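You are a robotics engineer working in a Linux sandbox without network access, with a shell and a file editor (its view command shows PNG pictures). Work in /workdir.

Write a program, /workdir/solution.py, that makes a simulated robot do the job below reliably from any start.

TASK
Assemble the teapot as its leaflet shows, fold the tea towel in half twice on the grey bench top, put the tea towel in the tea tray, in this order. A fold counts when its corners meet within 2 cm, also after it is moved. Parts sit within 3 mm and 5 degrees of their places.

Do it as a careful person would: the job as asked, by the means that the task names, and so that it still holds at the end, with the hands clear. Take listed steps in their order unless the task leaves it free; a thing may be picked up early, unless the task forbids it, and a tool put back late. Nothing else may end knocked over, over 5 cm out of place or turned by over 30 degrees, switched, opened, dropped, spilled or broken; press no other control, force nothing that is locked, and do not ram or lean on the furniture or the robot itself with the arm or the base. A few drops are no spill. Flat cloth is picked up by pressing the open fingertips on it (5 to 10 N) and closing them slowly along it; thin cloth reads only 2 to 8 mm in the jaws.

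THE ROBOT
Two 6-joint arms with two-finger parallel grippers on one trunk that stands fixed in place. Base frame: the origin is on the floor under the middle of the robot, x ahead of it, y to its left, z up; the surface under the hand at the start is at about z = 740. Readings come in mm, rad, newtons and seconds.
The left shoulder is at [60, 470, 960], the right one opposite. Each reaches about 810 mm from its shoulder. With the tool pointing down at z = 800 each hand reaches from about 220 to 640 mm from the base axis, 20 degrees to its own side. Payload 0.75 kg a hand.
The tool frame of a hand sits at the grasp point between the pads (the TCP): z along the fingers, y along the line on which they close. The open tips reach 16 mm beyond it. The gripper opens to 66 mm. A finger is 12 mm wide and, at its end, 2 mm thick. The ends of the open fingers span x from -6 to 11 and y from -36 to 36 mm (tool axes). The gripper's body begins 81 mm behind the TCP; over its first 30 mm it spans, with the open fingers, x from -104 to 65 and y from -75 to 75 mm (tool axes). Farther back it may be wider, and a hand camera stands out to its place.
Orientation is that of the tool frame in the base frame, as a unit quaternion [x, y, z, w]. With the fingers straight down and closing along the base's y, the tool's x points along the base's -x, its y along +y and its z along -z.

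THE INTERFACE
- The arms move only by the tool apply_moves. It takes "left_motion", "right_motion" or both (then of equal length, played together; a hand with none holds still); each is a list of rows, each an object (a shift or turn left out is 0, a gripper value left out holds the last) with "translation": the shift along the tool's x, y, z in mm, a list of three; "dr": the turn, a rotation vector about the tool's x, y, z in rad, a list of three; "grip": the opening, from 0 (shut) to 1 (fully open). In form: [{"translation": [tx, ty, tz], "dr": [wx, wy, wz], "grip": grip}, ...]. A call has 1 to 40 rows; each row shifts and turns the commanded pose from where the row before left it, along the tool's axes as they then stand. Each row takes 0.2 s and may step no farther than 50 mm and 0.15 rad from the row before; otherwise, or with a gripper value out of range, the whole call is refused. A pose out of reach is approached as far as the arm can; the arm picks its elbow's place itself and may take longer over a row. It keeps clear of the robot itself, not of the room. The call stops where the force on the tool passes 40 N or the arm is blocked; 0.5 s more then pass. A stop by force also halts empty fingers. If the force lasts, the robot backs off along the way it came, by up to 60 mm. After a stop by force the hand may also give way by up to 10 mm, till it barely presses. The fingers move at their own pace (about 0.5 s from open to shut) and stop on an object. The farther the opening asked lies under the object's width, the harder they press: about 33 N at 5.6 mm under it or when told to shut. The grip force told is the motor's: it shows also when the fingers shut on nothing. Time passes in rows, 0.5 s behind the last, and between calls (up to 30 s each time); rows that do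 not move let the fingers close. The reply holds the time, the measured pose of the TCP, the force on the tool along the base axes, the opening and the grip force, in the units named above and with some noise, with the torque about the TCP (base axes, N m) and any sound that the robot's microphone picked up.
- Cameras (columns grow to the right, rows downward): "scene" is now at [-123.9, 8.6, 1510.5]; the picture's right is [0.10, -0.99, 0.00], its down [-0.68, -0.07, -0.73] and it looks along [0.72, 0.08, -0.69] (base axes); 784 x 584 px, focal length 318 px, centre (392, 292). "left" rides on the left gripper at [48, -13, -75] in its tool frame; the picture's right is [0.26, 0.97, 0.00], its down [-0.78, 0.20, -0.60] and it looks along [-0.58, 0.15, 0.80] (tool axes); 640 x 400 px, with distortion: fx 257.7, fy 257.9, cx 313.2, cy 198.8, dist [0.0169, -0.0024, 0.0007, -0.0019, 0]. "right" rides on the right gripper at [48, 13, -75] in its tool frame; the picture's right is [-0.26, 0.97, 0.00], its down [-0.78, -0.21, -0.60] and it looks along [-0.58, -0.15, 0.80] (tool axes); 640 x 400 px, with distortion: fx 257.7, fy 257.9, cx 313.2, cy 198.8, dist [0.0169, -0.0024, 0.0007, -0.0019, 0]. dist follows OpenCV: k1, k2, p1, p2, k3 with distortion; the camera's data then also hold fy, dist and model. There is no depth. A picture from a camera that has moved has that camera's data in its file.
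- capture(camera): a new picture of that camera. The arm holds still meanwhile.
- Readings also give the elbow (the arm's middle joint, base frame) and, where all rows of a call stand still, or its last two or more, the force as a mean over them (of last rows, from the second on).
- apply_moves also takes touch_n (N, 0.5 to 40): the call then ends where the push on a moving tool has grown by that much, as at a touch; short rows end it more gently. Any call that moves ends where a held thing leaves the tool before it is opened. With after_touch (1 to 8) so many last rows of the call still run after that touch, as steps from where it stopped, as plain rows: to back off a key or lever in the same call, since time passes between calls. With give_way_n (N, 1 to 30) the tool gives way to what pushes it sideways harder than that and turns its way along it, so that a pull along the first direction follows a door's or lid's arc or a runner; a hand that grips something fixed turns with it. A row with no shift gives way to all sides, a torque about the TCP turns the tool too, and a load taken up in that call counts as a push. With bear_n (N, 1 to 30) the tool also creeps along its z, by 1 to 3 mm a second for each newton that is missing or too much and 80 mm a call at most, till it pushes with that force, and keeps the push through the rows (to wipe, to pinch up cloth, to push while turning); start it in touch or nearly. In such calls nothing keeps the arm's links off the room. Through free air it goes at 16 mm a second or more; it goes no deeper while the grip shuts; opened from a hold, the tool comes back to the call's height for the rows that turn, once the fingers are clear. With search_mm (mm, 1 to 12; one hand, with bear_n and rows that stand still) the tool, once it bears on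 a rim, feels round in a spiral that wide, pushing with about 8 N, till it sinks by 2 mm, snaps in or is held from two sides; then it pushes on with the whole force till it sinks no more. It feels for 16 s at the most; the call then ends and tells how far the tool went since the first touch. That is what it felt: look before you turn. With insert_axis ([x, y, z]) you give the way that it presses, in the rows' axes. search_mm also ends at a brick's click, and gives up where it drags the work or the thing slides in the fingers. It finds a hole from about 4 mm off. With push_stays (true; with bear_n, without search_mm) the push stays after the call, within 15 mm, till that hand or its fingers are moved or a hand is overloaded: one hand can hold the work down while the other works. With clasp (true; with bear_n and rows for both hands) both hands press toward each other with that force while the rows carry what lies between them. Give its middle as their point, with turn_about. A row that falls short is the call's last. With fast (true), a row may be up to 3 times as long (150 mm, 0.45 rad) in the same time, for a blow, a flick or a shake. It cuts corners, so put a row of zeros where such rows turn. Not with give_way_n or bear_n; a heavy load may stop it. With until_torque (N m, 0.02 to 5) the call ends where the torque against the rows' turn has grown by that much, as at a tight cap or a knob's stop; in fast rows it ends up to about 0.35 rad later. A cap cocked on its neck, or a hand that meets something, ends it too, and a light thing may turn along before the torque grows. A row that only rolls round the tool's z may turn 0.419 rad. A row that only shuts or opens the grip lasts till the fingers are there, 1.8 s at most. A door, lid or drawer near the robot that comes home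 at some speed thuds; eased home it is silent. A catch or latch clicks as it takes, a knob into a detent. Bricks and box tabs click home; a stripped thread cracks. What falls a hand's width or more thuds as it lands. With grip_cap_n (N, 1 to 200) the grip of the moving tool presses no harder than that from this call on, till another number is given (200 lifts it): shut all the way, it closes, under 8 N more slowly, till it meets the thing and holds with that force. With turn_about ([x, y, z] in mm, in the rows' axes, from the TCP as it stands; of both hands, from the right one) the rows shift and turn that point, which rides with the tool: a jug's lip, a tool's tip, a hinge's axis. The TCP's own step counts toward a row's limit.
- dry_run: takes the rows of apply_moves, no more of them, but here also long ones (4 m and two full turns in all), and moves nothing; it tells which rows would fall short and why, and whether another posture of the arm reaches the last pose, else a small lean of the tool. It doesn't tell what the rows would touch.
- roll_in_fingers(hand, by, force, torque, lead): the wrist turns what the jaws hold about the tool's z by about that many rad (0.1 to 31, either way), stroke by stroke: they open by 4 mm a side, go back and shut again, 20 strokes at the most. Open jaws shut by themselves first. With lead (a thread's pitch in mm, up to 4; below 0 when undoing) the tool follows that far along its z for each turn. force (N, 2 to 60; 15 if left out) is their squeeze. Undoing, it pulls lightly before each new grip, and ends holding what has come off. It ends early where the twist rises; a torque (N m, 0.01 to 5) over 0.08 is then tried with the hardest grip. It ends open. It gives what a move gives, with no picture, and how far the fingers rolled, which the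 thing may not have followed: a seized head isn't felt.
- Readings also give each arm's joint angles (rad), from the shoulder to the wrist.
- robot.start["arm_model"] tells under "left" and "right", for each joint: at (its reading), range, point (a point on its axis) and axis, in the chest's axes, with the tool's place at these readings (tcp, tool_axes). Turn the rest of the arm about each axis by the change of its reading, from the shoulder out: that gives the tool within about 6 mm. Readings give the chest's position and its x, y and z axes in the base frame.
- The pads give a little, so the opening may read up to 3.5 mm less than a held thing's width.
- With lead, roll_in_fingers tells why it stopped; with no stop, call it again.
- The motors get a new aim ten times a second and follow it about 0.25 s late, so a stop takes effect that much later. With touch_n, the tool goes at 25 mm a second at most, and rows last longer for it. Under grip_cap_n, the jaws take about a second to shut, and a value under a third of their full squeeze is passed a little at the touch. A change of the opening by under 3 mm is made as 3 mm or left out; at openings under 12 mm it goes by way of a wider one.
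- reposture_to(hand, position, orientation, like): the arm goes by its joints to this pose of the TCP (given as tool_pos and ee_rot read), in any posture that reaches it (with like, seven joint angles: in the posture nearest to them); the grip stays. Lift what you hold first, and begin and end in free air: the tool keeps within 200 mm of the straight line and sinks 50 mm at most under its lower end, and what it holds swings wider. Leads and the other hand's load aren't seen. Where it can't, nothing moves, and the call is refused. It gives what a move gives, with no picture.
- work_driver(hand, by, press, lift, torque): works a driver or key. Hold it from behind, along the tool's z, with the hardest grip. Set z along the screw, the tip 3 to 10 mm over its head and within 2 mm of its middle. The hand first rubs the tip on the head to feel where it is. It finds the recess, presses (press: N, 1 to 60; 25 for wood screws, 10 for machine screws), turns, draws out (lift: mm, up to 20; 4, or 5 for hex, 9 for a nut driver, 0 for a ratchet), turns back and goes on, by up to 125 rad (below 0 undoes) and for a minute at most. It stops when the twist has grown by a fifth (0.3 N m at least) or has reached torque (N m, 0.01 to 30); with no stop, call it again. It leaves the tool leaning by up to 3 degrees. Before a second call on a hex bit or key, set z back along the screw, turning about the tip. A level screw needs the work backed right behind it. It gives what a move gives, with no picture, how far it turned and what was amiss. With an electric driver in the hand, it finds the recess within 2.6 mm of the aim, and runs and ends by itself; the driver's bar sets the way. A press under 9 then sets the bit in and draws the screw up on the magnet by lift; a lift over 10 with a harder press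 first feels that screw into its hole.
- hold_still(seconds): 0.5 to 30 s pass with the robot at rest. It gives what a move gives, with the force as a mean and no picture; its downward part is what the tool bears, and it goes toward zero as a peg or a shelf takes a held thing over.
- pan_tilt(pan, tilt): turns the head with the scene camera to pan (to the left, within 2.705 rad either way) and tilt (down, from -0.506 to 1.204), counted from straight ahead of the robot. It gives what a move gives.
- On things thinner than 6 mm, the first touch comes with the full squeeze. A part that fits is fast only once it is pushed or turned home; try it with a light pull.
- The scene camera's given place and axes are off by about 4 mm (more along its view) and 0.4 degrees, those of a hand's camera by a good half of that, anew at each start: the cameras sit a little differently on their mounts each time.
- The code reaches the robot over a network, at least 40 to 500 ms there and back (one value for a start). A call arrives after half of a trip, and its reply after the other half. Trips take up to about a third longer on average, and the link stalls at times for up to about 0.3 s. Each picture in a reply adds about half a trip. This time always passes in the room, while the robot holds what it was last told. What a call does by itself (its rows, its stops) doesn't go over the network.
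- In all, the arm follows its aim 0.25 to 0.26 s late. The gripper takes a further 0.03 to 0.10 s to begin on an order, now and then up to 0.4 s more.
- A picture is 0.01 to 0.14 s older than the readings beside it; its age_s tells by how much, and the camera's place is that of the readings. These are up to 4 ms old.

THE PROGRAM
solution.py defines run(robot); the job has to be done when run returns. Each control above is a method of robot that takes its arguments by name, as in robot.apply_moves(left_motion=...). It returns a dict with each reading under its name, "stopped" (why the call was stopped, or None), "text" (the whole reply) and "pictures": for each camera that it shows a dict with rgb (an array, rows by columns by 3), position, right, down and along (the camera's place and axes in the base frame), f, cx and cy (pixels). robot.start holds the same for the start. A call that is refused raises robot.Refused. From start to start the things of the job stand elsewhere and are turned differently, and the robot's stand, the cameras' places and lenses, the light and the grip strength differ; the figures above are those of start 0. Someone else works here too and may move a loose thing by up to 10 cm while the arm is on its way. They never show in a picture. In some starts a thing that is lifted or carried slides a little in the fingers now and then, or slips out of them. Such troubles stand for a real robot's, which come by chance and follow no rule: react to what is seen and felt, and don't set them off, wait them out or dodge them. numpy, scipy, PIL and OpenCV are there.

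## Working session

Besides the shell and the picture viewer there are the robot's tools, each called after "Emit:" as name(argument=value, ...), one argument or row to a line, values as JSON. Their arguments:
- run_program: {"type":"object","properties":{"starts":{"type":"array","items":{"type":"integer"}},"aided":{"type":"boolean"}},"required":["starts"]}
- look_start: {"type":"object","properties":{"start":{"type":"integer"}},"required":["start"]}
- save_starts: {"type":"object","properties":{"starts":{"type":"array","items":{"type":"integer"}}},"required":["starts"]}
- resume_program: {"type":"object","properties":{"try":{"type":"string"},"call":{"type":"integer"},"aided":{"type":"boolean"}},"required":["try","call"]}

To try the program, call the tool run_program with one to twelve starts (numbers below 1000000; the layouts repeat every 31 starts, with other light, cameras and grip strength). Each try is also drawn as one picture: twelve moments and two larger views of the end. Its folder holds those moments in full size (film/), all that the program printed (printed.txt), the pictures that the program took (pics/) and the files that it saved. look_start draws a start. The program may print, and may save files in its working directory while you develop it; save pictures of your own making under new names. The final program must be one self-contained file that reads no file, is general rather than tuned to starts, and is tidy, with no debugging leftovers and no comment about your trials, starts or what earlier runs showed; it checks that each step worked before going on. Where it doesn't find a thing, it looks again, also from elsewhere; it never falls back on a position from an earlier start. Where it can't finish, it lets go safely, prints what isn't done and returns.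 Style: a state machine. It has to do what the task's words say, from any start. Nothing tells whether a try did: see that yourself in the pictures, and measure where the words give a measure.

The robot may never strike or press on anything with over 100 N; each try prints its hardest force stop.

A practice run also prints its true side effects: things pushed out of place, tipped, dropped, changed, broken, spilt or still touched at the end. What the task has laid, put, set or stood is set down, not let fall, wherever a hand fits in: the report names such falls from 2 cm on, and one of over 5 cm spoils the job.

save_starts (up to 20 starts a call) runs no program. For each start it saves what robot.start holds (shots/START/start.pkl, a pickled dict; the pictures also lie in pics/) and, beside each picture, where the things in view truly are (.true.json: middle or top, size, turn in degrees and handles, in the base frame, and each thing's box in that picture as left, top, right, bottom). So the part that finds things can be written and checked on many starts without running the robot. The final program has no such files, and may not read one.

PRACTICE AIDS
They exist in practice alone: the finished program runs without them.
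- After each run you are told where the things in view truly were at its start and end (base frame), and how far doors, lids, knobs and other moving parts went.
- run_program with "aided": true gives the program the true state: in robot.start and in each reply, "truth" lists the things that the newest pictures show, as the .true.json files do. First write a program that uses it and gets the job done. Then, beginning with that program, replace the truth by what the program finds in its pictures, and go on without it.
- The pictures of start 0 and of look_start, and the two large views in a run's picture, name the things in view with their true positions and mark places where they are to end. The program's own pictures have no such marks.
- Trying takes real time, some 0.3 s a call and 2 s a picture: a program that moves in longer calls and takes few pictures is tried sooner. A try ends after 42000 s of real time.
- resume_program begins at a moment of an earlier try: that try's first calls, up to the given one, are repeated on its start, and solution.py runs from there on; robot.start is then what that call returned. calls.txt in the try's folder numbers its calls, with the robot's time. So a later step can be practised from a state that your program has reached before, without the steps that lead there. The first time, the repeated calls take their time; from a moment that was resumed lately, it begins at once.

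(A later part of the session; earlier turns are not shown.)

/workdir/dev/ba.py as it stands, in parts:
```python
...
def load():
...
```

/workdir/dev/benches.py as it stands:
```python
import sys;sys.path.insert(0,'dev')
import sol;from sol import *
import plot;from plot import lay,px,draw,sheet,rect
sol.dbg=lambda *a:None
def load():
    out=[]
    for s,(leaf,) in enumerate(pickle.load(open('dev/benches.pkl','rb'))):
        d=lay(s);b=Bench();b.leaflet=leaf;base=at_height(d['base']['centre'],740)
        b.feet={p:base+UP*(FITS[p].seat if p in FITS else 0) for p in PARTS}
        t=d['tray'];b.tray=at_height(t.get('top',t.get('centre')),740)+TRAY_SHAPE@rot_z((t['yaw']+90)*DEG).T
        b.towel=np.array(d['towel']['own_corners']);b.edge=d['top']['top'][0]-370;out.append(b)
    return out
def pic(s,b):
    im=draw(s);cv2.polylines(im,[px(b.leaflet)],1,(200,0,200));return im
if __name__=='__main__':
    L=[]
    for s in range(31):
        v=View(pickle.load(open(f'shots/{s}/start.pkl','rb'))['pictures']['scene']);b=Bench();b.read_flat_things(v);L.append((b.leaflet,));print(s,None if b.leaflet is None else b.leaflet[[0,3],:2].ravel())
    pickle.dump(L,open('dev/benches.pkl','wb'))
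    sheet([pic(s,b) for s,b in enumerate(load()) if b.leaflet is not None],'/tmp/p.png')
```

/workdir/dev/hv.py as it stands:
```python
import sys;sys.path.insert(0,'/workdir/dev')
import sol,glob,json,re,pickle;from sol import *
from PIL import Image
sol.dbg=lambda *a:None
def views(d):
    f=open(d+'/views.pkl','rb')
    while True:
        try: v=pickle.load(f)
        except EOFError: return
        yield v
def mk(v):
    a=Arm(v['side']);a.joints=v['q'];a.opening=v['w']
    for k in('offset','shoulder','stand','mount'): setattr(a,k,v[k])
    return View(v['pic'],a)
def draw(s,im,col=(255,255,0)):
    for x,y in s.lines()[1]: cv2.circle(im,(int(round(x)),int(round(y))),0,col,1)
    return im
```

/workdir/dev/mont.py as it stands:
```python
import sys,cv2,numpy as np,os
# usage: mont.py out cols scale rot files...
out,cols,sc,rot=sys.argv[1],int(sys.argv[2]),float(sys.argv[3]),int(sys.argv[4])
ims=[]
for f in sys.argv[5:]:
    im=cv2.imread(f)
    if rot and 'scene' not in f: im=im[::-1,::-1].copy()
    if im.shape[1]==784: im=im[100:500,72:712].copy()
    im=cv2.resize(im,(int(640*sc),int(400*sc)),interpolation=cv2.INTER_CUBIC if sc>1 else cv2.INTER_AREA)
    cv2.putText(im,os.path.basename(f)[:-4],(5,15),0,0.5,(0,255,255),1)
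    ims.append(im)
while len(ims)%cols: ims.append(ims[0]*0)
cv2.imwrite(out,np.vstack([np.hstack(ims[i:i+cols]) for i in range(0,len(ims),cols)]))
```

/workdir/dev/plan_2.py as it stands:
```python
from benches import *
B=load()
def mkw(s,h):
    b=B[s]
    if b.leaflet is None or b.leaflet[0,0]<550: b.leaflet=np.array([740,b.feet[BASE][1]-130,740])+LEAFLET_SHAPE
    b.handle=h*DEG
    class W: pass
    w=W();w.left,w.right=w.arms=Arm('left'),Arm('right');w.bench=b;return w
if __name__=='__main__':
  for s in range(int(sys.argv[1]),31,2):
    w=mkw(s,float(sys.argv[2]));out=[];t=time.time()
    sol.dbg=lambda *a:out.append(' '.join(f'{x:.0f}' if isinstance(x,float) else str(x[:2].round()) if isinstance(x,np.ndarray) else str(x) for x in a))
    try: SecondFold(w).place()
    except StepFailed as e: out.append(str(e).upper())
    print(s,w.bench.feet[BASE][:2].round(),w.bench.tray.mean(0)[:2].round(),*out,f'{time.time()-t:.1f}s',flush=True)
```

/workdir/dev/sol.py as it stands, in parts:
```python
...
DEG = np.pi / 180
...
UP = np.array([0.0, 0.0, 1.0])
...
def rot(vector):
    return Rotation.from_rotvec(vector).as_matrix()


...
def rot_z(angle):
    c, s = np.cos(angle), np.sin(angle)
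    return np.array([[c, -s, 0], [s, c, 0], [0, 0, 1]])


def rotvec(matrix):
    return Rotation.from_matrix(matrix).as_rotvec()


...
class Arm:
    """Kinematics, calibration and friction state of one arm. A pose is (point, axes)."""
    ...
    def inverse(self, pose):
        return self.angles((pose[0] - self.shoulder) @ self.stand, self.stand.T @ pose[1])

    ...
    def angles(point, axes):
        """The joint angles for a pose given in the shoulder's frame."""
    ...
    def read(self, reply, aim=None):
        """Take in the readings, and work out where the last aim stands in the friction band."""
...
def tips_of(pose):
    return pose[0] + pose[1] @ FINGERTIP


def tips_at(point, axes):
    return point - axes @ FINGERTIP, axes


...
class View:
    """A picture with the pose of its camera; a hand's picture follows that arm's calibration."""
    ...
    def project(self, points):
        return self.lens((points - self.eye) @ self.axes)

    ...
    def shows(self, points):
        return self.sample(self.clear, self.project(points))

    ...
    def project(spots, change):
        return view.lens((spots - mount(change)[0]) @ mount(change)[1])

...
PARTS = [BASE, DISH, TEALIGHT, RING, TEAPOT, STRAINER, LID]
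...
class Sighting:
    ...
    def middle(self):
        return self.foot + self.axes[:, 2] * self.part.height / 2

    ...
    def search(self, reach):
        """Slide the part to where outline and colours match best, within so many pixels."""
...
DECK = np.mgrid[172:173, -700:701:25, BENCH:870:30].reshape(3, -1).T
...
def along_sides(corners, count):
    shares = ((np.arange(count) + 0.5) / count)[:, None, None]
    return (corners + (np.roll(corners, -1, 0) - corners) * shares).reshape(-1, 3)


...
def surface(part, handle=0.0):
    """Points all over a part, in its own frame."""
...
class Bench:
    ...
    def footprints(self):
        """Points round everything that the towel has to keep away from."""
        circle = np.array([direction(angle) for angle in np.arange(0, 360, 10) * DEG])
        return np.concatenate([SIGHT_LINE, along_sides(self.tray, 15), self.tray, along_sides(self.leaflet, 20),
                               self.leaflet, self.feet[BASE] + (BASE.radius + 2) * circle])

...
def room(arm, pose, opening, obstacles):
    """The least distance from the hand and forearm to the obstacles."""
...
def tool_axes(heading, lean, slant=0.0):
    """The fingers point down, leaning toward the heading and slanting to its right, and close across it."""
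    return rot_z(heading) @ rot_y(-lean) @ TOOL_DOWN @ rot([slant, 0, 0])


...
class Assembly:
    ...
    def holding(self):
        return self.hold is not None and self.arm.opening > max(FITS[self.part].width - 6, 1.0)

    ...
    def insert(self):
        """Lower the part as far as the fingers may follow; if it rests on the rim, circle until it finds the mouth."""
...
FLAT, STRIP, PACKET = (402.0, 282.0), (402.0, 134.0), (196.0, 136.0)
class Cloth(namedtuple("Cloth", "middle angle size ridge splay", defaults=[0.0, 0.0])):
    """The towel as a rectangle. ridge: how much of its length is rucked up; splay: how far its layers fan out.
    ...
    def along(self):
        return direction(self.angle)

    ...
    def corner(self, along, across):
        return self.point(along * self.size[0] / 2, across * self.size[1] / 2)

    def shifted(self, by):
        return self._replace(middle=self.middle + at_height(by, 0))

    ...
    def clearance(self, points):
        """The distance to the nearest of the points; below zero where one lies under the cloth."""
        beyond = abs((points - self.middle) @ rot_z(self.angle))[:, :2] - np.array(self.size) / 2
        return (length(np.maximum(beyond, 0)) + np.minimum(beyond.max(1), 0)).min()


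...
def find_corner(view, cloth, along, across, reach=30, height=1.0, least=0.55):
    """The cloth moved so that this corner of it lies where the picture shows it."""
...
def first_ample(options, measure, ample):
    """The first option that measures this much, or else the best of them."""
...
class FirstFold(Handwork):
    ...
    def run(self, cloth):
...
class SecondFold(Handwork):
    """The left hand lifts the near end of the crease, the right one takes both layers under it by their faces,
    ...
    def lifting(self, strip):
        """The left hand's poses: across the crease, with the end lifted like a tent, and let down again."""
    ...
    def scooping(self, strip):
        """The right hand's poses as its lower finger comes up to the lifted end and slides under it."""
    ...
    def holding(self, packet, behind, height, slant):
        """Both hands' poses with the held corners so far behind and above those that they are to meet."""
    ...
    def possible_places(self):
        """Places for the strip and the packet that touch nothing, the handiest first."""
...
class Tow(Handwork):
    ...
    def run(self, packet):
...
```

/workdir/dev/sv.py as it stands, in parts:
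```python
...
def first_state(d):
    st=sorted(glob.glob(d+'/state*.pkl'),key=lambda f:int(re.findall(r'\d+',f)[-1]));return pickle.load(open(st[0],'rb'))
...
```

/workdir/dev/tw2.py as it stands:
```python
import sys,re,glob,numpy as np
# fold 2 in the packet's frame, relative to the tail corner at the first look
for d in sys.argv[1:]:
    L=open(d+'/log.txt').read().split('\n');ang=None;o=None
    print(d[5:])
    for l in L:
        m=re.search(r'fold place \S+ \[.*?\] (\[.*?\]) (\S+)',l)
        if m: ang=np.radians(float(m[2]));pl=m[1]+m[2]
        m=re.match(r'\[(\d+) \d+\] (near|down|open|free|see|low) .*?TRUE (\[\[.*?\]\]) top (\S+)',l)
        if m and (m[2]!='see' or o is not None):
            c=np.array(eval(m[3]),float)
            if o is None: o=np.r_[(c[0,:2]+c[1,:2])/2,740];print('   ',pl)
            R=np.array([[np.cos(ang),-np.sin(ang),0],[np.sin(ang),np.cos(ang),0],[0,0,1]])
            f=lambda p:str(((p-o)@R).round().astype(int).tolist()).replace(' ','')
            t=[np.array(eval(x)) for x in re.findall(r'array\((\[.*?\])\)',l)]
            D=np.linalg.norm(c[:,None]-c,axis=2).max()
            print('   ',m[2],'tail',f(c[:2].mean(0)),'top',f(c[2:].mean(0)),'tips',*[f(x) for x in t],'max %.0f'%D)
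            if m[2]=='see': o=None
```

```bash
cd /workdir && cat > dev/plan_3.py <<'E'
from plan_2 import *
def detail(w,places):
    f=SecondFold(w);left,right=w.arms;strip,packet=places;b=w.bench
    way=[f.holding(packet,*p) for p in f.WAY]+[f.holding(packet,-35,30,-35)]
    lefts=f.lifting(strip.shifted((0,-12)))+[p[left] for p in way[:-1]];rights=f.scooping(strip.shifted((0,15)))+[p[right] for p in way]
    pot=np.concatenate([b.feet[p]+surface(p,b.handle) for p in PARTS]);tray=along_sides(b.tray,12)+4*UP
    return f"{packet.middle[:2]} {packet.angle/DEG:.0f} near {strip.corner(-1,-1)[0]:.0f} "+' '.join(f'{n}{min(g):.0f}@{np.argmin(g)}' for n,g in [(n,[room(a,p,44,o) for p in P]) for n,a,P,o in(('Lpot',left,lefts,pot),('Ldeck',left,lefts,DECK),('Rpot',right,rights,pot),('Rdeck',right,rights,DECK),('Rtray',right,rights,tray))])+f' fp {strip.clearance(b.footprints()):.0f} {packet.clearance(b.footprints()):.0f} elbow {min(left.inverse(p)[2] for p in lefts)/DEG:.0f} {min(right.inverse(p)[2] for p in rights)/DEG:.0f}'
if __name__=='__main__':
  for s in range(int(sys.argv[1]),31,2):
    w=mkw(s,float(sys.argv[2]));f=SecondFold(w);t=time.time()
    g,p=first_ample(f.possible_places(),f.room_at,15)
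    print(s,round(g),detail(w,p),f'{time.time()-t:.0f}s',flush=True)
E
(timeout 560 python dev/plan_3.py 0 180 >/tmp/a & timeout 560 python dev/plan_3.py 1 180 >/tmp/b; wait); sort -n /tmp/a /tmp/b
```

```text
0 14 [370.  80.] -25 near 350 Lpot115@8 Ldeck112@3 Rpot278@3 Rdeck14@2 Rtray27@10 fp 25 20 elbow 52 38 29s
1 17 [410.  20.] -30 near 350 Lpot174@8 Ldeck153@3 Rpot309@1 Rdeck17@2 Rtray31@10 fp 32 56 elbow 41 41 0s
2 16 [410.  10.] -35 near 350 Lpot68@8 Ldeck164@3 Rpot201@2 Rdeck16@2 Rtray48@10 fp 37 59 elbow 39 45 0s
3 19 [390. -10.] -35 near 350 Lpot27@8 Ldeck147@3 Rpot157@2 Rdeck19@2 Rtray91@10 fp 33 40 elbow 39 57 0s
4 16 [390. -70.] -30 near 350 Lpot18@8 Ldeck136@3 Rpot135@2 Rdeck16@2 Rtray121@10 fp 42 39 elbow 33 59 2s
5 20 [410.   0.] -40 near 350 Lpot35@7 Ldeck176@3 Rpot160@1 Rdeck20@2 Rtray47@10 fp 31 60 elbow 43 48 0s
6 16 [390.   0.] -35 near 350 Lpot68@8 Ldeck146@3 Rpot182@2 Rdeck16@2 Rtray44@10 fp 41 39 elbow 40 55 0s
7 17 [410.  20.] -30 near 350 Lpot61@8 Ldeck153@3 Rpot198@3 Rdeck17@2 Rtray32@10 fp 44 60 elbow 41 41 0s
8 16 [390.   0.] -35 near 350 Lpot65@8 Ldeck146@3 Rpot180@2 Rdeck16@2 Rtray71@10 fp 73 39 elbow 40 55 0s
9 20 [390. -10.] -40 near 350 Lpot33@8 Ldeck158@3 Rpot193@1 Rdeck20@2 Rtray126@10 fp 33 39 elbow 34 58 0s
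10 16 [390.   0.] -35 near 350 Lpot45@8 Ldeck146@3 Rpot163@2 Rdeck16@2 Rtray62@10 fp 81 39 elbow 40 55 0s
11 14 [370.  80.] -25 near 350 Lpot160@8 Ldeck112@3 Rpot325@3 Rdeck14@2 Rtray28@10 fp 10 20 elbow 52 38 19s
12 16 [410.  20.] -35 near 350 Lpot73@8 Ldeck164@3 Rpot204@2 Rdeck16@2 Rtray44@10 fp 31 59 elbow 39 42 0s
13 18 [410.   0.] -35 near 350 Lpot91@8 Ldeck164@3 Rpot251@3 Rdeck18@2 Rtray45@10 fp 35 59 elbow 40 47 0s
14 16 [390.   0.] -35 near 350 Lpot50@8 Ldeck146@3 Rpot222@3 Rdeck16@2 Rtray94@10 fp 67 39 elbow 40 55 0s
15 18 [410.   0.] -35 near 350 Lpot71@8 Ldeck164@3 Rpot189@2 Rdeck18@2 Rtray43@9 fp 36 51 elbow 40 47 0s
16 16 [390.   0.] -35 near 350 Lpot54@8 Ldeck146@3 Rpot211@3 Rdeck16@2 Rtray87@10 fp 74 39 elbow 40 55 0s
17 16 [410.  20.] -35 near 350 Lpot93@8 Ldeck164@3 Rpot278@2 Rdeck16@2 Rtray43@10 fp 31 59 elbow 39 42 0s
18 16 [390.   0.] -35 near 350 Lpot60@8 Ldeck146@3 Rpot208@3 Rdeck16@2 Rtray68@10 fp 68 39 elbow 40 55 0s
19 19 [390. -10.] -35 near 350 Lpot31@8 Ldeck147@3 Rpot159@1 Rdeck19@2 Rtray112@10 fp 36 40 elbow 39 57 0s
20 16 [390.   0.] -35 near 350 Lpot42@8 Ldeck146@3 Rpot179@2 Rdeck16@2 Rtray68@10 fp 65 39 elbow 40 55 0s
21 15 [390.  60.] -30 near 350 Lpot135@8 Ldeck136@3 Rpot262@2 Rdeck15@2 Rtray32@10 fp 26 40 elbow 41 40 5s
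22 16 [390.   0.] -35 near 350 Lpot27@8 Ldeck146@3 Rpot187@2 Rdeck16@2 Rtray92@10 fp 38 39 elbow 40 55 0s
23 16 [390.   0.] -35 near 350 Lpot55@8 Ldeck146@3 Rpot164@2 Rdeck16@2 Rtray108@10 fp 78 39 elbow 40 55 0s
24 16 [390.   0.] -35 near 350 Lpot128@8 Ldeck146@3 Rpot268@2 Rdeck16@2 Rtray59@10 fp 42 39 elbow 40 55 0s
25 16 [410.  10.] -35 near 350 Lpot118@8 Ldeck164@3 Rpot238@1 Rdeck16@2 Rtray44@10 fp 34 59 elbow 39 45 0s
26 18 [410.   0.] -35 near 350 Lpot123@8 Ldeck164@3 Rpot258@2 Rdeck18@2 Rtray43@9 fp 37 58 elbow 40 47 0s
27 16 [390.   0.] -35 near 350 Lpot21@8 Ldeck146@3 Rpot156@3 Rdeck16@2 Rtray81@10 fp 54 39 elbow 40 55 0s
28 15 [410.  40.] -35 near 350 Lpot91@8 Ldeck164@3 Rpot195@2 Rdeck15@2 Rtray44@9 fp 31 35 elbow 39 35 0s
29 16 [390.   0.] -35 near 350 Lpot42@8 Ldeck146@3 Rpot183@3 Rdeck16@2 Rtray93@10 fp 38 39 elbow 40 55 0s
30 16 [390.   0.] -35 near 350 Lpot62@8 Ldeck146@3 Rpot185@2 Rdeck16@2 Rtray109@10 fp 93 39 elbow 40 55 0s
```

```bash
cd /workdir && cat > dev/pv.py <<'E'
from sv import *
import os
GIVEN={'left':([48,-13,-75],[[0.26,0.97,0],[-0.78,0.20,-0.60],[-0.58,0.15,0.80]]),'right':([48,13,-75],[[-0.26,0.97,0],[-0.78,-0.21,-0.60],[-0.58,-0.15,0.80]])}
S0=pickle.load(open('/workdir/shots/0/start.pkl','rb'))
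for side in GIVEN:
    R=Rotation.from_quat(S0[side+'_ee_rot']).as_matrix();p=S0['pictures'][side]
    GIVEN[side]=(np.array(p['position'])-S0[side+'_tool_pos'])@R,R.T@rot(rotvec(np.column_stack([p[k] for k in('right','down','along')])))
def snap_view(f,opening):
    """View for a dbg snapshot file"""
    d=os.path.dirname(f);side=f.split('_')[-2];im=np.array(Image.open(f))[::-1,::-1];n=int(os.path.basename(f)[1:4])
    for g in sorted(glob.glob(d+f'/pics/*_{side}.png'))[::-1]:
        if np.array_equal(np.array(Image.open(g).convert('RGB')),im): break
    else: raise KeyError(f)
    j=json.load(open(g[:-3]+'json'));j['rgb']=np.ascontiguousarray(im)
    a=Arm(side);s=first_state(d)['arms'][side=='right'];vars(a).update(s)
    R=rot(rotvec(np.column_stack([j[k] for k in('right','down','along')])))@GIVEN[side][1].T;p=np.array(j['position'])-R@GIVEN[side][0]
    a.joints=a.angles(p-a.given_shoulder,R);a.opening=opening
    return View(j,a)
E
cat > dev/under_t.py <<'E'
from pv import *
ims=[]
for d in sys.argv[1:]:
    L=open(d+'/log.txt').read().split('\n');k=0
    for l in L:
        m=re.search(r'\] SEE \[.*?\] (\S+)',l)
        if m: ang=np.radians((float(m[1])+90)%180-90)
        m=re.search(r'corner -1 1 (\S+) \[(.*?)\]',l)
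        if m: c=np.array(m[2].split(),float);strip=Cloth(c,ang,STRIP);strip=strip.shifted(c-strip.corner(-1,1));k=0
        m=re.match(r'\[(\d+) \d+\] under .*?TRUE (\[\[.*?\]\]) top (\S+)',l)
        if m:
            st=strip.shifted((0,6,11)[k]*strip.across);k+=1
            v=snap_view(f'{d}/s{int(m[1]):03d}_right_under.png',44);T=np.array(eval(m[2]),float)[2:]+.5*np.sign(eval(m[2]))[2:]
            got=[];sol.dbg_corner=lambda merit,*a:got.append(merit)
            r=find_corner(v,st,-1,-1,25,5,0)
            rel=lambda p:((p-st.corner(-1,-1))@rot_z(ang)).round().astype(int)
            print(d[5:],'merit %.2f'%got[0],'seen',rel(r.corner(-1,-1)),'true',rel(T[0]),rel(T[1]),'mean-seen',((T.mean(0)-r.corner(-1,-1))@rot_z(ang))[:2].round(1),'tips',rel(tips_of(v.tool)))
            im=v.rgb[...,::-1].copy();cv2.polylines(im,[v.project(np.array([r.corner(-1,-1)+5*UP+x for x in(20*r.along,0,45*r.across)])).astype(np.int32)],0,(255,255,0),2)
            ims.append(cv2.resize(im[:250,120:520],(256,160),interpolation=cv2.INTER_AREA))
while len(ims)%6: ims.append(ims[0]*0)
cv2.imwrite('/tmp/m.png',np.vstack([np.hstack(ims[i:i+6]) for i in range(0,len(ims),6)]))
E
python dev/under_t.py runs/06[24]_*
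```

```text
062_start112 merit 0.49 seen [-2 -4  0] true [-7  3  2] [-1 -3  6] mean-seen [-2.2  3.9] tips [29 31 15]
062_start117 merit 0.57 seen [ 5 -1  0] true [-1  9  0] [ 7 -8 18] mean-seen [-1.7  1.7] tips [27 30 18]
062_start117 merit 0.46 seen [-3 -9  0] true [-10   0   2] [-2 -8  6] mean-seen [-2.8  5.3] tips [29 28 17]
062_start118 merit 0.44 seen [-3 -7  0] true [-5  0  0] [ 0 -3  4] mean-seen [0.3 5.5] tips [30 33 18]
062_start119 merit 0.55 seen [-4 -6  0] true [-6  1  0] [-1 -5  6] mean-seen [0.4 3.7] tips [26 30 16]
062_start120 merit 0.49 seen [-2 -7  0] true [-8 -1  0] [-3 -6  6] mean-seen [-3.3  3.5] tips [29 31 18]
062_start121 merit 0.49 seen [-3 -8  0] true [-9  1  2] [-3 -5  6] mean-seen [-2.9  6.1] tips [31 30 18]
062_start122 merit 0.46 seen [-4 -5  0] true [-9 -1  2] [-3 -5  6] mean-seen [-1.8  1.6] tips [31 32 18]
062_start123 merit 0.49 seen [-6 -6  0] true [-10  -2   8] [-5 -8  8] mean-seen [-1.3  1.3] tips [32 30 16]
062_start124 merit 0.48 seen [-4 -7  0] true [-11   0   4] [-3 -6  8] mean-seen [-3.   4.2] tips [29 29 16]
062_start125 merit 0.57 seen [-2 -7  0] true [-5  1  0] [ 0 -3  4] mean-seen [-0.6  6. ] tips [28 30 17]
062_start126 merit 0.45 seen [-4 -4  0] true [-8  0  2] [-2 -6  6] mean-seen [-1.   1.2] tips [29 32 17]
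062_start135 merit 0.55 seen [-3 -3  0] true [-10   1   0] [-4 -3  6] mean-seen [-3.8  2. ] tips [27 31 17]
064_start190 merit 0.55 seen [-2 -5  0] true [-7  1  4] [-1 -4  8] mean-seen [-2.   3.6] tips [30 28 17]
064_start191 merit 0.59 seen [-3 -5  0] true [-5  1  0] [-1 -4  4] mean-seen [-0.1  3.6] tips [26 32 16]
064_start197 merit 0.55 seen [-1 -6  0] true [-9  2  2] [-2 -4  6] mean-seen [-4.8  5.2] tips [30 30 18]
```

View /tmp/m.png

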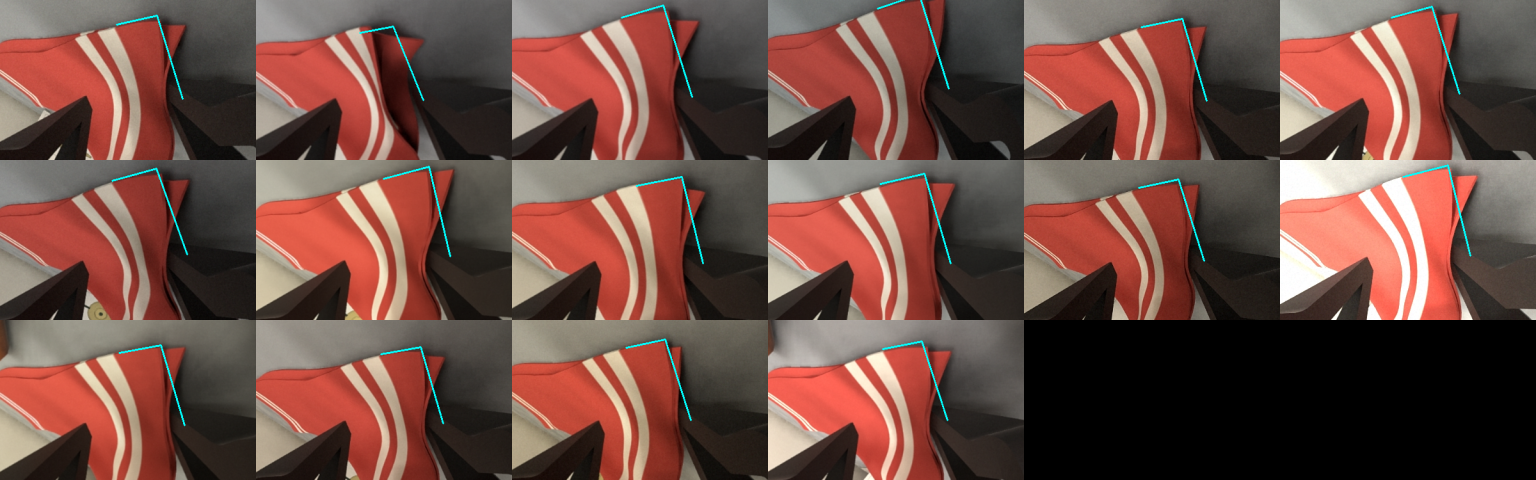

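```bash
cd /workdir && python dev/tw3.py runs/06[124]_* | sed 's/pinche[^ ]* //; s/loose[^ ]* //; s/start//' ; P=runs/062_start119; Q=runs/062_start122; python dev/mont.py /tmp/m.png 3 0.8 0 $P/s*right_lifted.png $P/s*_towing.png $Q/s*right_lifted.png $Q/s*_towing.png
```

```text
061_106 pre[[6,-1],[5,-9],[4,-6]] w4.2 lifted[[0,1],[1,5],[-1,6]]111 towing[[-1,3],[-5,9],[-11,10]]122 towed[[-2,3],[-4,11],[-11,12]]180 see[[-2,4],[-4,11],[-9,12]] =11
061_107 pre[[5,-1],[3,-10],[2,-10]] w9.4 lifted[[1,0],[1,1],[1,2]]109 towing[[-1,1],[-4,1],[-3,2]]107 towed[[-1,1],[-2,2],[-1,3]]170 see[[0,1],[-2,2],[0,3]] =9
061_112 pre[[7,1],[21,2],[19,1]] w5.0 lifted[[0,-1],[1,7],[-2,8]]92 towing[[-2,-1],[0,8],[-9,9]]90 towed[[-1,1],[2,9],[-7,11]]152 see[[-1,1],[3,9],[-7,10]] =26
062_112 pre[[6,0],[5,-6],[4,-6]] w3.1 lifted[[0,0],[0,1],[1,2]]91 towing[[-3,1],[-3,4],[-1,5]]93 towed[[-1,1],[0,4],[2,4]]157 see[[-1,2],[-1,4],[2,5]] =7
062_117 pre[[5,-2],[6,-7],[3,-6]] w7.3 lifted[[1,0],[1,3],[-9,4]]110 towing[[0,2],[-4,10],[-14,12]]120 towed[[0,4],[-3,12],[-15,15]]183 see[[0,3],[-2,12],[-13,14]] =17
062_118 pre[[6,0],[9,-8],[8,-8]] w5.1 lifted[[0,0],[1,5],[-4,7]]102 towing[[-1,1],[0,8],[-8,9]]107 towed[[0,1],[2,8],[-6,11]]165 see[[0,2],[2,8],[-6,11]] =12
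062_119 pre[[6,-3],[6,-3],[4,-4]] w5.7 lifted[[0,0],[0,2],[-2,5]]123 towing[[0,1],[-5,12],[-13,16]]129 towed[[1,3],[-4,16],[-12,20]]183 see[[0,3],[-5,16],[-10,20]] =19
062_120 pre[[5,0],[3,-9],[0,-9]] w3.8 lifted[[0,0],[1,4],[-1,5]]113 towing[[-1,2],[-1,5],[-3,7]]113 towed[[0,2],[1,6],[-1,9]]175 see[[1,2],[1,6],[0,9]] =10
062_121 pre[[7,0],[7,-7],[4,-8]] w3.8 lifted[[0,0],[-1,2],[-3,5]]122 towing[[-3,-1],[-6,3],[-6,5]]116 towed[[-3,2],[-3,7],[-4,11]]160 see[[-2,2],[-4,6],[-5,12]] =13
062_122 pre[[5,-1],[7,-9],[6,-9]] w3.4 lifted[[0,0],[2,6],[-1,10]]104 towing[[-2,3],[-2,10],[-3,13]]116 towed[[0,3],[2,10],[-1,14]]171 see[[0,3],[2,9],[1,13]] =9
062_123 pre[[7,0],[11,-7],[10,-5]] w3.4 lifted[[0,0],[0,6],[-6,10]]115 towing[[-1,2],[-5,10],[-15,13]]126 towed[[-2,1],[-6,11],[-17,15]]187 see[[-1,1],[-6,11],[-15,14]] =13
062_124 pre[[6,-2],[-1,-8],[-2,-9]] w4.3 lifted[[-1,1],[0,1],[-1,3]]110 towing[[-1,2],[-3,3],[-7,5]]112 towed[[-1,3],[-1,4],[-6,7]]178 see[[-1,3],[-2,4],[-6,7]] =14
062_125 pre[[7,-1],[-5,-6],[-9,-6]] w3.7 lifted[[0,1],[1,2],[0,2]]105 towing[[0,2],[-2,4],[0,5]]110 towed[[-2,4],[-4,6],[0,8]]163 see[[-1,3],[-3,6],[0,7]] =15
062_126 pre[[6,0],[7,-7],[3,-6]] w3.8 lifted[[0,-1],[-2,1],[-4,1]]112 towing[[-1,2],[-5,6],[-11,7]]120 towed[[-1,3],[-6,7],[-12,10]]180 see[[-1,3],[-6,7],[-9,9]] =12
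062_135 pre[[6,-1],[5,-3],[1,-5]] w11.5 lifted[[0,-1],[-1,-1],[-1,1]]112 towing[[-1,1],[-3,2],[-4,4]]116 towed[[-1,2],[-2,4],[-2,6]]163 see[[-1,2],[-2,3],[-2,6]] =6
064_190 pre[[5,-3],[5,-9],[4,-9]] w4.1 lifted[[-1,0],[-1,3],[-4,5]]112 towing[[-2,4],[-4,8],[-11,10]]122 towed[[-3,5],[-4,10],[-12,13]]165 see[[-3,5],[-4,10],[-10,13]] =10
064_191 pre[[6,-1],[4,-10],[3,-10]] w10.9 lifted[[1,1],[1,1],[1,2]]108 towing[[-1,3],[-1,4],[0,5]]109 towed[[-1,2],[0,3],[2,4]]166 see[[0,3],[0,4],[3,5]] =8
064_197 pre[[6,-3],[-1,-9],[-2,-8]] w4.4 lifted[[0,0],[0,0],[-2,2]]111 towing[[-1,2],[-3,7],[-8,6]]119 towed[[0,3],[-1,9],[-8,12]]164 see[[-2,4],[-2,10],[-7,12]] =15
```

View /tmp/m.png

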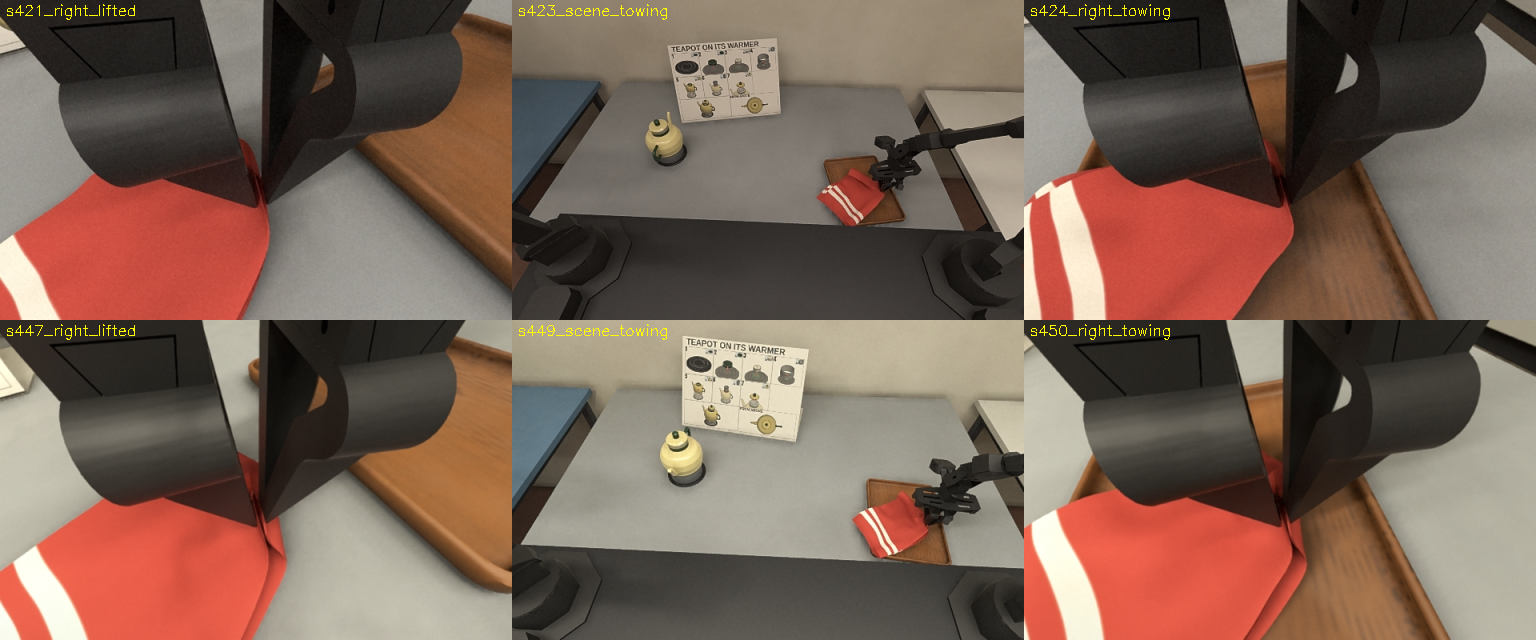

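```bash
cd /workdir && cat > dev/opt.py <<'E'
import sys,re,subprocess,numpy as np
L=subprocess.run(['python','dev/tw3.py',*sys.argv[1:]],capture_output=True,text=True).stdout.strip().split('\n')
pre=np.array([eval(re.search(r'pre(\S+)',l)[1]) for l in L if '061_start112' not in l],float);sh=np.array([eval(re.search(r'see(\S+)',l)[1]) for l in L],float)
rng=np.random.default_rng(0)
def gap(c):
    c=np.concatenate([c,0*c[...,:1,:]],-2);return np.linalg.norm(c[...,None,:]-c[...,None,:,:],axis=-1).max((-1,-2))
print(pre.mean(0).round(1).tolist(),pre.std(0).round(1).tolist(),sh.mean(0).round(1).tolist(),sh.std(0).round(1).tolist())
n=rng.normal(size=(200,1,1,1,2))*2*np.array([0,1,1])[:,None]
for da in range(-2,7,2):
    o=[]
    for dc in range(-4,5,2):
        p=pre[None,:,None]+n+np.array([[0,0],[da,dc],[da,dc]]);a=gap(p);b=gap(p+sh[None,None])
        o.append(f'{dc}: {(a>20).mean()*100:.1f}/{(b>20).mean()*100:.1f}')
    print(da,*o,sep='   ')
E
python dev/opt.py runs/06[124]_*
```

```text
[[5.9, -1.1], [4.5, -7.5], [2.5, -7.3]] [[0.7, 1.1], [3.8, 2.0], [4.1, 1.8]] [[-0.8, 2.6], [-1.9, 7.7], [-5.2, 10.1]] [[1.0, 1.1], [2.6, 3.6], [5.2, 4.1]]
-2   -4: 3.7/8.9   -2: 2.6/9.3   0: 1.8/10.5   2: 1.3/12.2   4: 1.1/14.6
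0   -4: 1.8/5.5   -2: 0.8/5.9   0: 0.3/6.8   2: 0.3/8.3   4: 0.2/10.4
2   -4: 1.2/3.4   -2: 0.4/3.6   0: 0.1/4.2   2: 0.1/5.5   4: 0.0/7.5
4   -4: 2.6/2.1   -2: 0.9/2.1   0: 0.2/2.5   2: 0.1/3.4   4: 0.0/5.2
6   -4: 8.2/2.1   -2: 3.4/1.9   0: 1.7/2.1   2: 0.7/2.8   4: 0.5/4.5
```

```bash
cd /workdir && python dev/tw2.py runs/062_start{125,124,120,123,118,112} runs/064_start197 | grep -v "low\|see" | sed 's/  */ /g' | awk '/^0/{printf "\n"}{printf "%s |",$0}' | sed 's/max [0-9]*//g'; grep -h "more" runs/062_start{125,124,120,123,118,112}/log.txt runs/064_start197/log.txt; grep -h "corner 1 -1" runs/062_start{125,124,120,123,118,112}/log.txt runs/064_start197/log.txt | awk 'NR%2==0'
```

```text
062_start125 | [410. 20. 741.]-30.00 | near tail [0,0,2] top [-191,-5,174] tips [-196,109,180] [-198,28,164]  | down tail [1,0,2] top [-15,0,29] tips [-32,115,40] [-28,31,27]  | open tail [1,0,2] top [-9,-5,6] tips [-36,151,64] [-15,35,22]  | free tail [1,0,2] top [-10,-7,6] tips [-36,151,64] [10,35,24]  |
062_start124 | [370. 80. 741.]-25.00 | near tail [0,0,2] top [-173,-11,177] tips [-181,103,180] [-180,21,157]  | down tail [0,0,2] top [-12,0,36] tips [-34,111,40] [-30,31,31]  | open tail [0,0,2] top [-7,-5,19] tips [-33,149,63] [-17,34,24]  | free tail [0,0,2] top [-5,-7,4] tips [-33,149,63] [11,34,23]  |
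062_start120 | [390. 0. 741.]-35.00 | near tail [0,0,2] top [-190,-22,184] tips [-192,94,180] [-190,16,174]  | down tail [0,0,2] top [-16,-4,38] tips [-36,112,39] [-30,31,31]  | open tail [0,0,2] top [-2,-6,15] tips [-45,148,60] [-16,35,25]  | free tail [0,0,2] top [-2,-9,4] tips [-45,148,60] [9,36,24]  |
062_start123 | [390. 0. 741.]-35.00 | near tail [0,0,2] top [-172,-6,198] tips [-176,109,181] [-176,28,174]  | down tail [0,0,2] top [-9,1,49] tips [-33,112,40] [-31,32,29]  | open tail [0,0,2] top [2,-3,22] tips [-37,147,63] [-15,31,23]  | free tail [0,0,2] top [7,-6,6] tips [-37,147,63] [11,34,25]  |
062_start118 | [410. 10. 741.]-35.00 | near tail [0,0,2] top [-189,-11,186] tips [-196,107,180] [-193,27,174]  | down tail [0,0,2] top [-13,-1,40] tips [-36,112,40] [-32,34,32]  | open tail [0,0,2] top [4,-2,18] tips [-46,149,60] [-19,36,24]  | free tail [0,0,2] top [5,-9,5] tips [-46,149,60] [9,36,23]  |
062_start112 | [390. 0. 741.]-35.00 | near tail [0,0,2] top [-183,-12,192] tips [-188,104,179] [-186,22,175]  | down tail [0,0,2] top [-12,2,41] tips [-37,112,40] [-30,33,30]  | open tail [0,0,2] top [-2,-1,24] tips [-42,144,66] [-19,36,24]  | free tail [0,0,2] top [1,-6,5] tips [-42,144,66] [9,38,24]  |
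064_start197 | [370. 80. 741.]-25.00 | near tail [0,0,2] top [-183,-8,182] tips [-190,104,181] [-188,24,164]  | down tail [0,0,2] top [-12,-2,32] tips [-32,110,41] [-30,30,28]  | open tail [0,0,2] top [-3,-1,11] tips [-33,148,63] [-15,34,25]  | free tail [0,0,2] top [-4,-7,4] tips [-33,148,63] [14,33,24]  |[397 810] more 18.09
[349 826] more 2.24
[426 888] more 14.76
[404 878] more -1.93
[413 817] more 14.19
[403 875] more 7.38
[397 858] more 14.15
[397 810] corner 1 -1 0.86 [476.5 -88.8 741. ] moved [15.6 -0.9] 0.00 true-seen [[-0.3, -0.4, 2.0], [-7.2, 1.4, 0.0]]
[349 826] corner 1 -1 0.92 [432.9 -12.2 741. ] moved [ 2.8 10.8] 0.00 true-seen [[-0.4, 1.2, 2.0], [-5.8, 3.1, 0.0]]
[426 888] corner 1 -1 0.92 [ 450.9 -101.3  741. ] moved [19.7 10.6] 0.00 true-seen [[-0.9, -0.3, 2.0], [-7.9, 0.9, 0.0]]
[404 878] corner 1 -1 0.83 [ 429.8 -103.6  741. ] moved [-1.5  8.4] 0.00 true-seen [[0.9, 2.5, 2.0], [-6.9, 3.2, 0.0]]
[413 817] corner 1 -1 0.86 [465.2 -99.5 741. ] moved [13.9  2.5] 0.00 true-seen [[1.5, -0.8, 2.0], [-4.6, 1.0, 0.0]]
[403 875] corner 1 -1 0.91 [ 441.8 -102.2  741. ] moved [10.5  9.7] 0.00 true-seen [[0.7, -0.5, 2.0], [-5.7, -0.1, 0.0]]
[397 858] corner 1 -1 0.90 [442.9 -19.1 741. ] moved [12.9  3.9] 0.00 true-seen [[-1.3, 0.6, 2.0], [-7.1, 3.5, 0.0]]
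```

```bash
cd /workdir && cat > dev/lean_t.py <<'E'
from pv import *
for d in sys.argv[1:]:
    L=open(d+'/log.txt').read().split('\n');o=[]
    for l in L:
        m=re.search(r'fold place \S+ \[.*?\] (\[.*?\]) (\S+)',l)
        if m: ang=np.radians(float(m[2]))
        m=re.match(r'\[(\d+) \d+\] (scooped|down|open|free) .*?TRUE (\[\[.*?\]\]) top (\S+)',l)
        if m:
            c=np.array(eval(m[3]),float);v=snap_view(f'{d}/s{int(m[1]):03d}_right_{m[2]}.png',3);R=v.tool[1]
            if m[2] in('scooped','down'): o+=[m[2],round(np.arcsin(-R[2,0])/DEG),((c[2:].mean(0)-tips_of(v.tool))@R).round().astype(int)]
            if m[2]!='scooped': o+=[((c[2:].mean(0)-c[:2].mean(0))@rot_z(ang)).round().astype(int)]
        if ' more ' in l: o+=['more',round(float(l.split()[-1]))]
    print(d[5:],*o)
E
python dev/lean_t.py runs/06[24]_*
```

```text
062_start112 scooped 21 [ 26   0 -27] more 7 down 20 [ 26  -1 -27] [-12   2  39] [-2 -1 22] [ 1 -6  4]
062_start117 scooped 21 [ 21   9 -10] scooped 21 [ 25  -1 -27] more 9 down 21 [ 27  -1 -28] [-11   2  42] [-1 -2 25] [ 3 -7  4]
062_start118 scooped 21 [ 30  -1 -25] more 14 down 20 [ 30  -3 -26] [-13  -1  38] [ 4 -2 16] [ 5 -9  4]
062_start119 scooped 21 [ 23  -1 -28] more 7 down 20 [ 23   1 -29] [-14   4  44] [ 0  3 24] [ 3 -1  2]
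062_start120 scooped 22 [ 32   2 -24] more 15 down 20 [ 31   1 -22] [-16  -3  36] [-2 -6 13] [-2 -9  2]
062_start121 scooped 27 [ 25   0 -28] more 9 down 25 [ 24  -2 -28] [-9  2 38] [-1 -4 18] [ 2 -7  4]
062_start122 scooped 22 [ 31   0 -27] more 8 down 20 [ 30   0 -27] [-12  -2  40] [-3 -2 29] [  3 -10   4]
062_start123 scooped 21 [ 24  -1 -33] more -2 down 20 [ 22   0 -35] [-10   1  47] [ 2 -3 20] [ 7 -6  4]
062_start124 scooped 21 [ 25   0 -29] more 2 down 35 [ 23  -1 -28] [-12   0  34] [-7 -5 17] [-5 -7  2]
062_start125 scooped 21 [ 27   1 -21] more 18 down 24 [ 27  -1 -19] [-17   1  27] [-10  -5   4] [-11  -6   4]
062_start126 scooped 21 [ 29  -3 -28] more 9 down 20 [ 27   2 -30] [-14  -3  44] [-4 -4 27] [  1 -11   4]
062_start135 scooped 21 [ 22   2 -28] more 10 down 35 [ 22   0 -27] [-10   2  34] [-2  1 18] [-1 -4  2]
064_start190 scooped 21 [ 23  -1 -27] more 5 down 20 [ 22   0 -27] [-13   3  44] [-2 -3 20] [ 1 -7  4]
064_start191 scooped 21 [ 27   3 -24] more 12 down 20 [ 27  -1 -23] [-13  -1  37] [-3 -5 18] [-1 -9  2]
064_start197 scooped 21 [ 24   1 -28] more 14 down 35 [ 25  -1 -27] [-12  -2  30] [-4 -1  9] [-4 -7  2]
```

```bash
cd /workdir && cat > /tmp/t.py <<'E'
import sys;sys.path.insert(0,'/workdir/dev')
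from pv import *
v=snap_view(glob.glob('runs/064_start190/s*_right_under.png')[0],44)
strip=Cloth(np.array([550,-130,741.]),-35*DEG,STRIP);strip=strip.shifted(strip.along*(346-strip.corner(-1,-1)[0])/strip.along[0])
a=Arm('right')
for pt in((-36,36,45),(-22,12,50),(-15,12,50),(-15,5,45),(-10,15,45),(-27,36,3.5)):
  for lean in (20,30):
    axes = tool_axes(strip.angle + np.pi / 2, lean * DEG, 40 * DEG)
    pose=tips_at(strip.corner(-1,-1)-22*axes[:,1]+rot_z(strip.angle)@pt,axes)
    P=np.array([strip.corner(-1,-1)+rot_z(strip.angle)@[x,y,3] for x,y in((-7,-2),(-7,-25),(-25,-2),(-7,40),(15,-2))])
    Q=v.tool[0]+(P-pose[0])@pose[1]@v.tool[1].T
    print(pt,lean,v.project(Q).round().astype(int).tolist(),v.shows(Q).astype(int),round(room(a,pose,44,DECK)))
E
python /tmp/t.py
```

```text
(-36, 36, 45) 20 [[325, -11], [296, -90], [365, -26], [360, 81], [287, 3]] [0 0 0 1 0] 37
(-36, 36, 45) 30 [[308, -20], [266, -100], [349, -38], [355, 68], [270, -4]] [0 0 0 1 0] 19
(-22, 12, 50) 20 [[379, 35], [362, -27], [421, 27], [400, 111], [338, 43]] [1 0 1 1 1] 39
(-22, 12, 50) 30 [[371, 21], [346, -41], [414, 10], [399, 92], [329, 31]] [1 0 1 1 1] 21
(-15, 12, 50) 20 [[394, 32], [380, -34], [440, 23], [412, 111], [350, 41]] [1 0 1 1 1] 42
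(-15, 12, 50) 30 [[386, 17], [364, -49], [435, 5], [412, 92], [341, 28]] [1 0 1 1 1] 25
(-15, 5, 45) 20 [[393, 56], [379, -3], [437, 50], [411, 127], [351, 62]] [1 0 1 0 1] 35
(-15, 5, 45) 30 [[387, 42], [366, -15], [433, 34], [412, 109], [343, 50]] [1 0 1 1 1] 21
(-10, 15, 45) 20 [[399, 30], [385, -42], [449, 20], [417, 113], [352, 40]] [1 0 1 1 1] 43
(-10, 15, 45) 30 [[391, 17], [368, -55], [444, 4], [417, 96], [343, 29]] [1 0 0 1 1] 25
(-27, 36, 3.5) 20 [[285, 56], [238, -27], [328, 48], [336, 144], [246, 63]] [1 0 1 1 1] 16
(-27, 36, 3.5) 30 [[275, 71], [216, 1], [317, 65], [336, 143], [237, 76]] [1 0 1 1 1] 0
```

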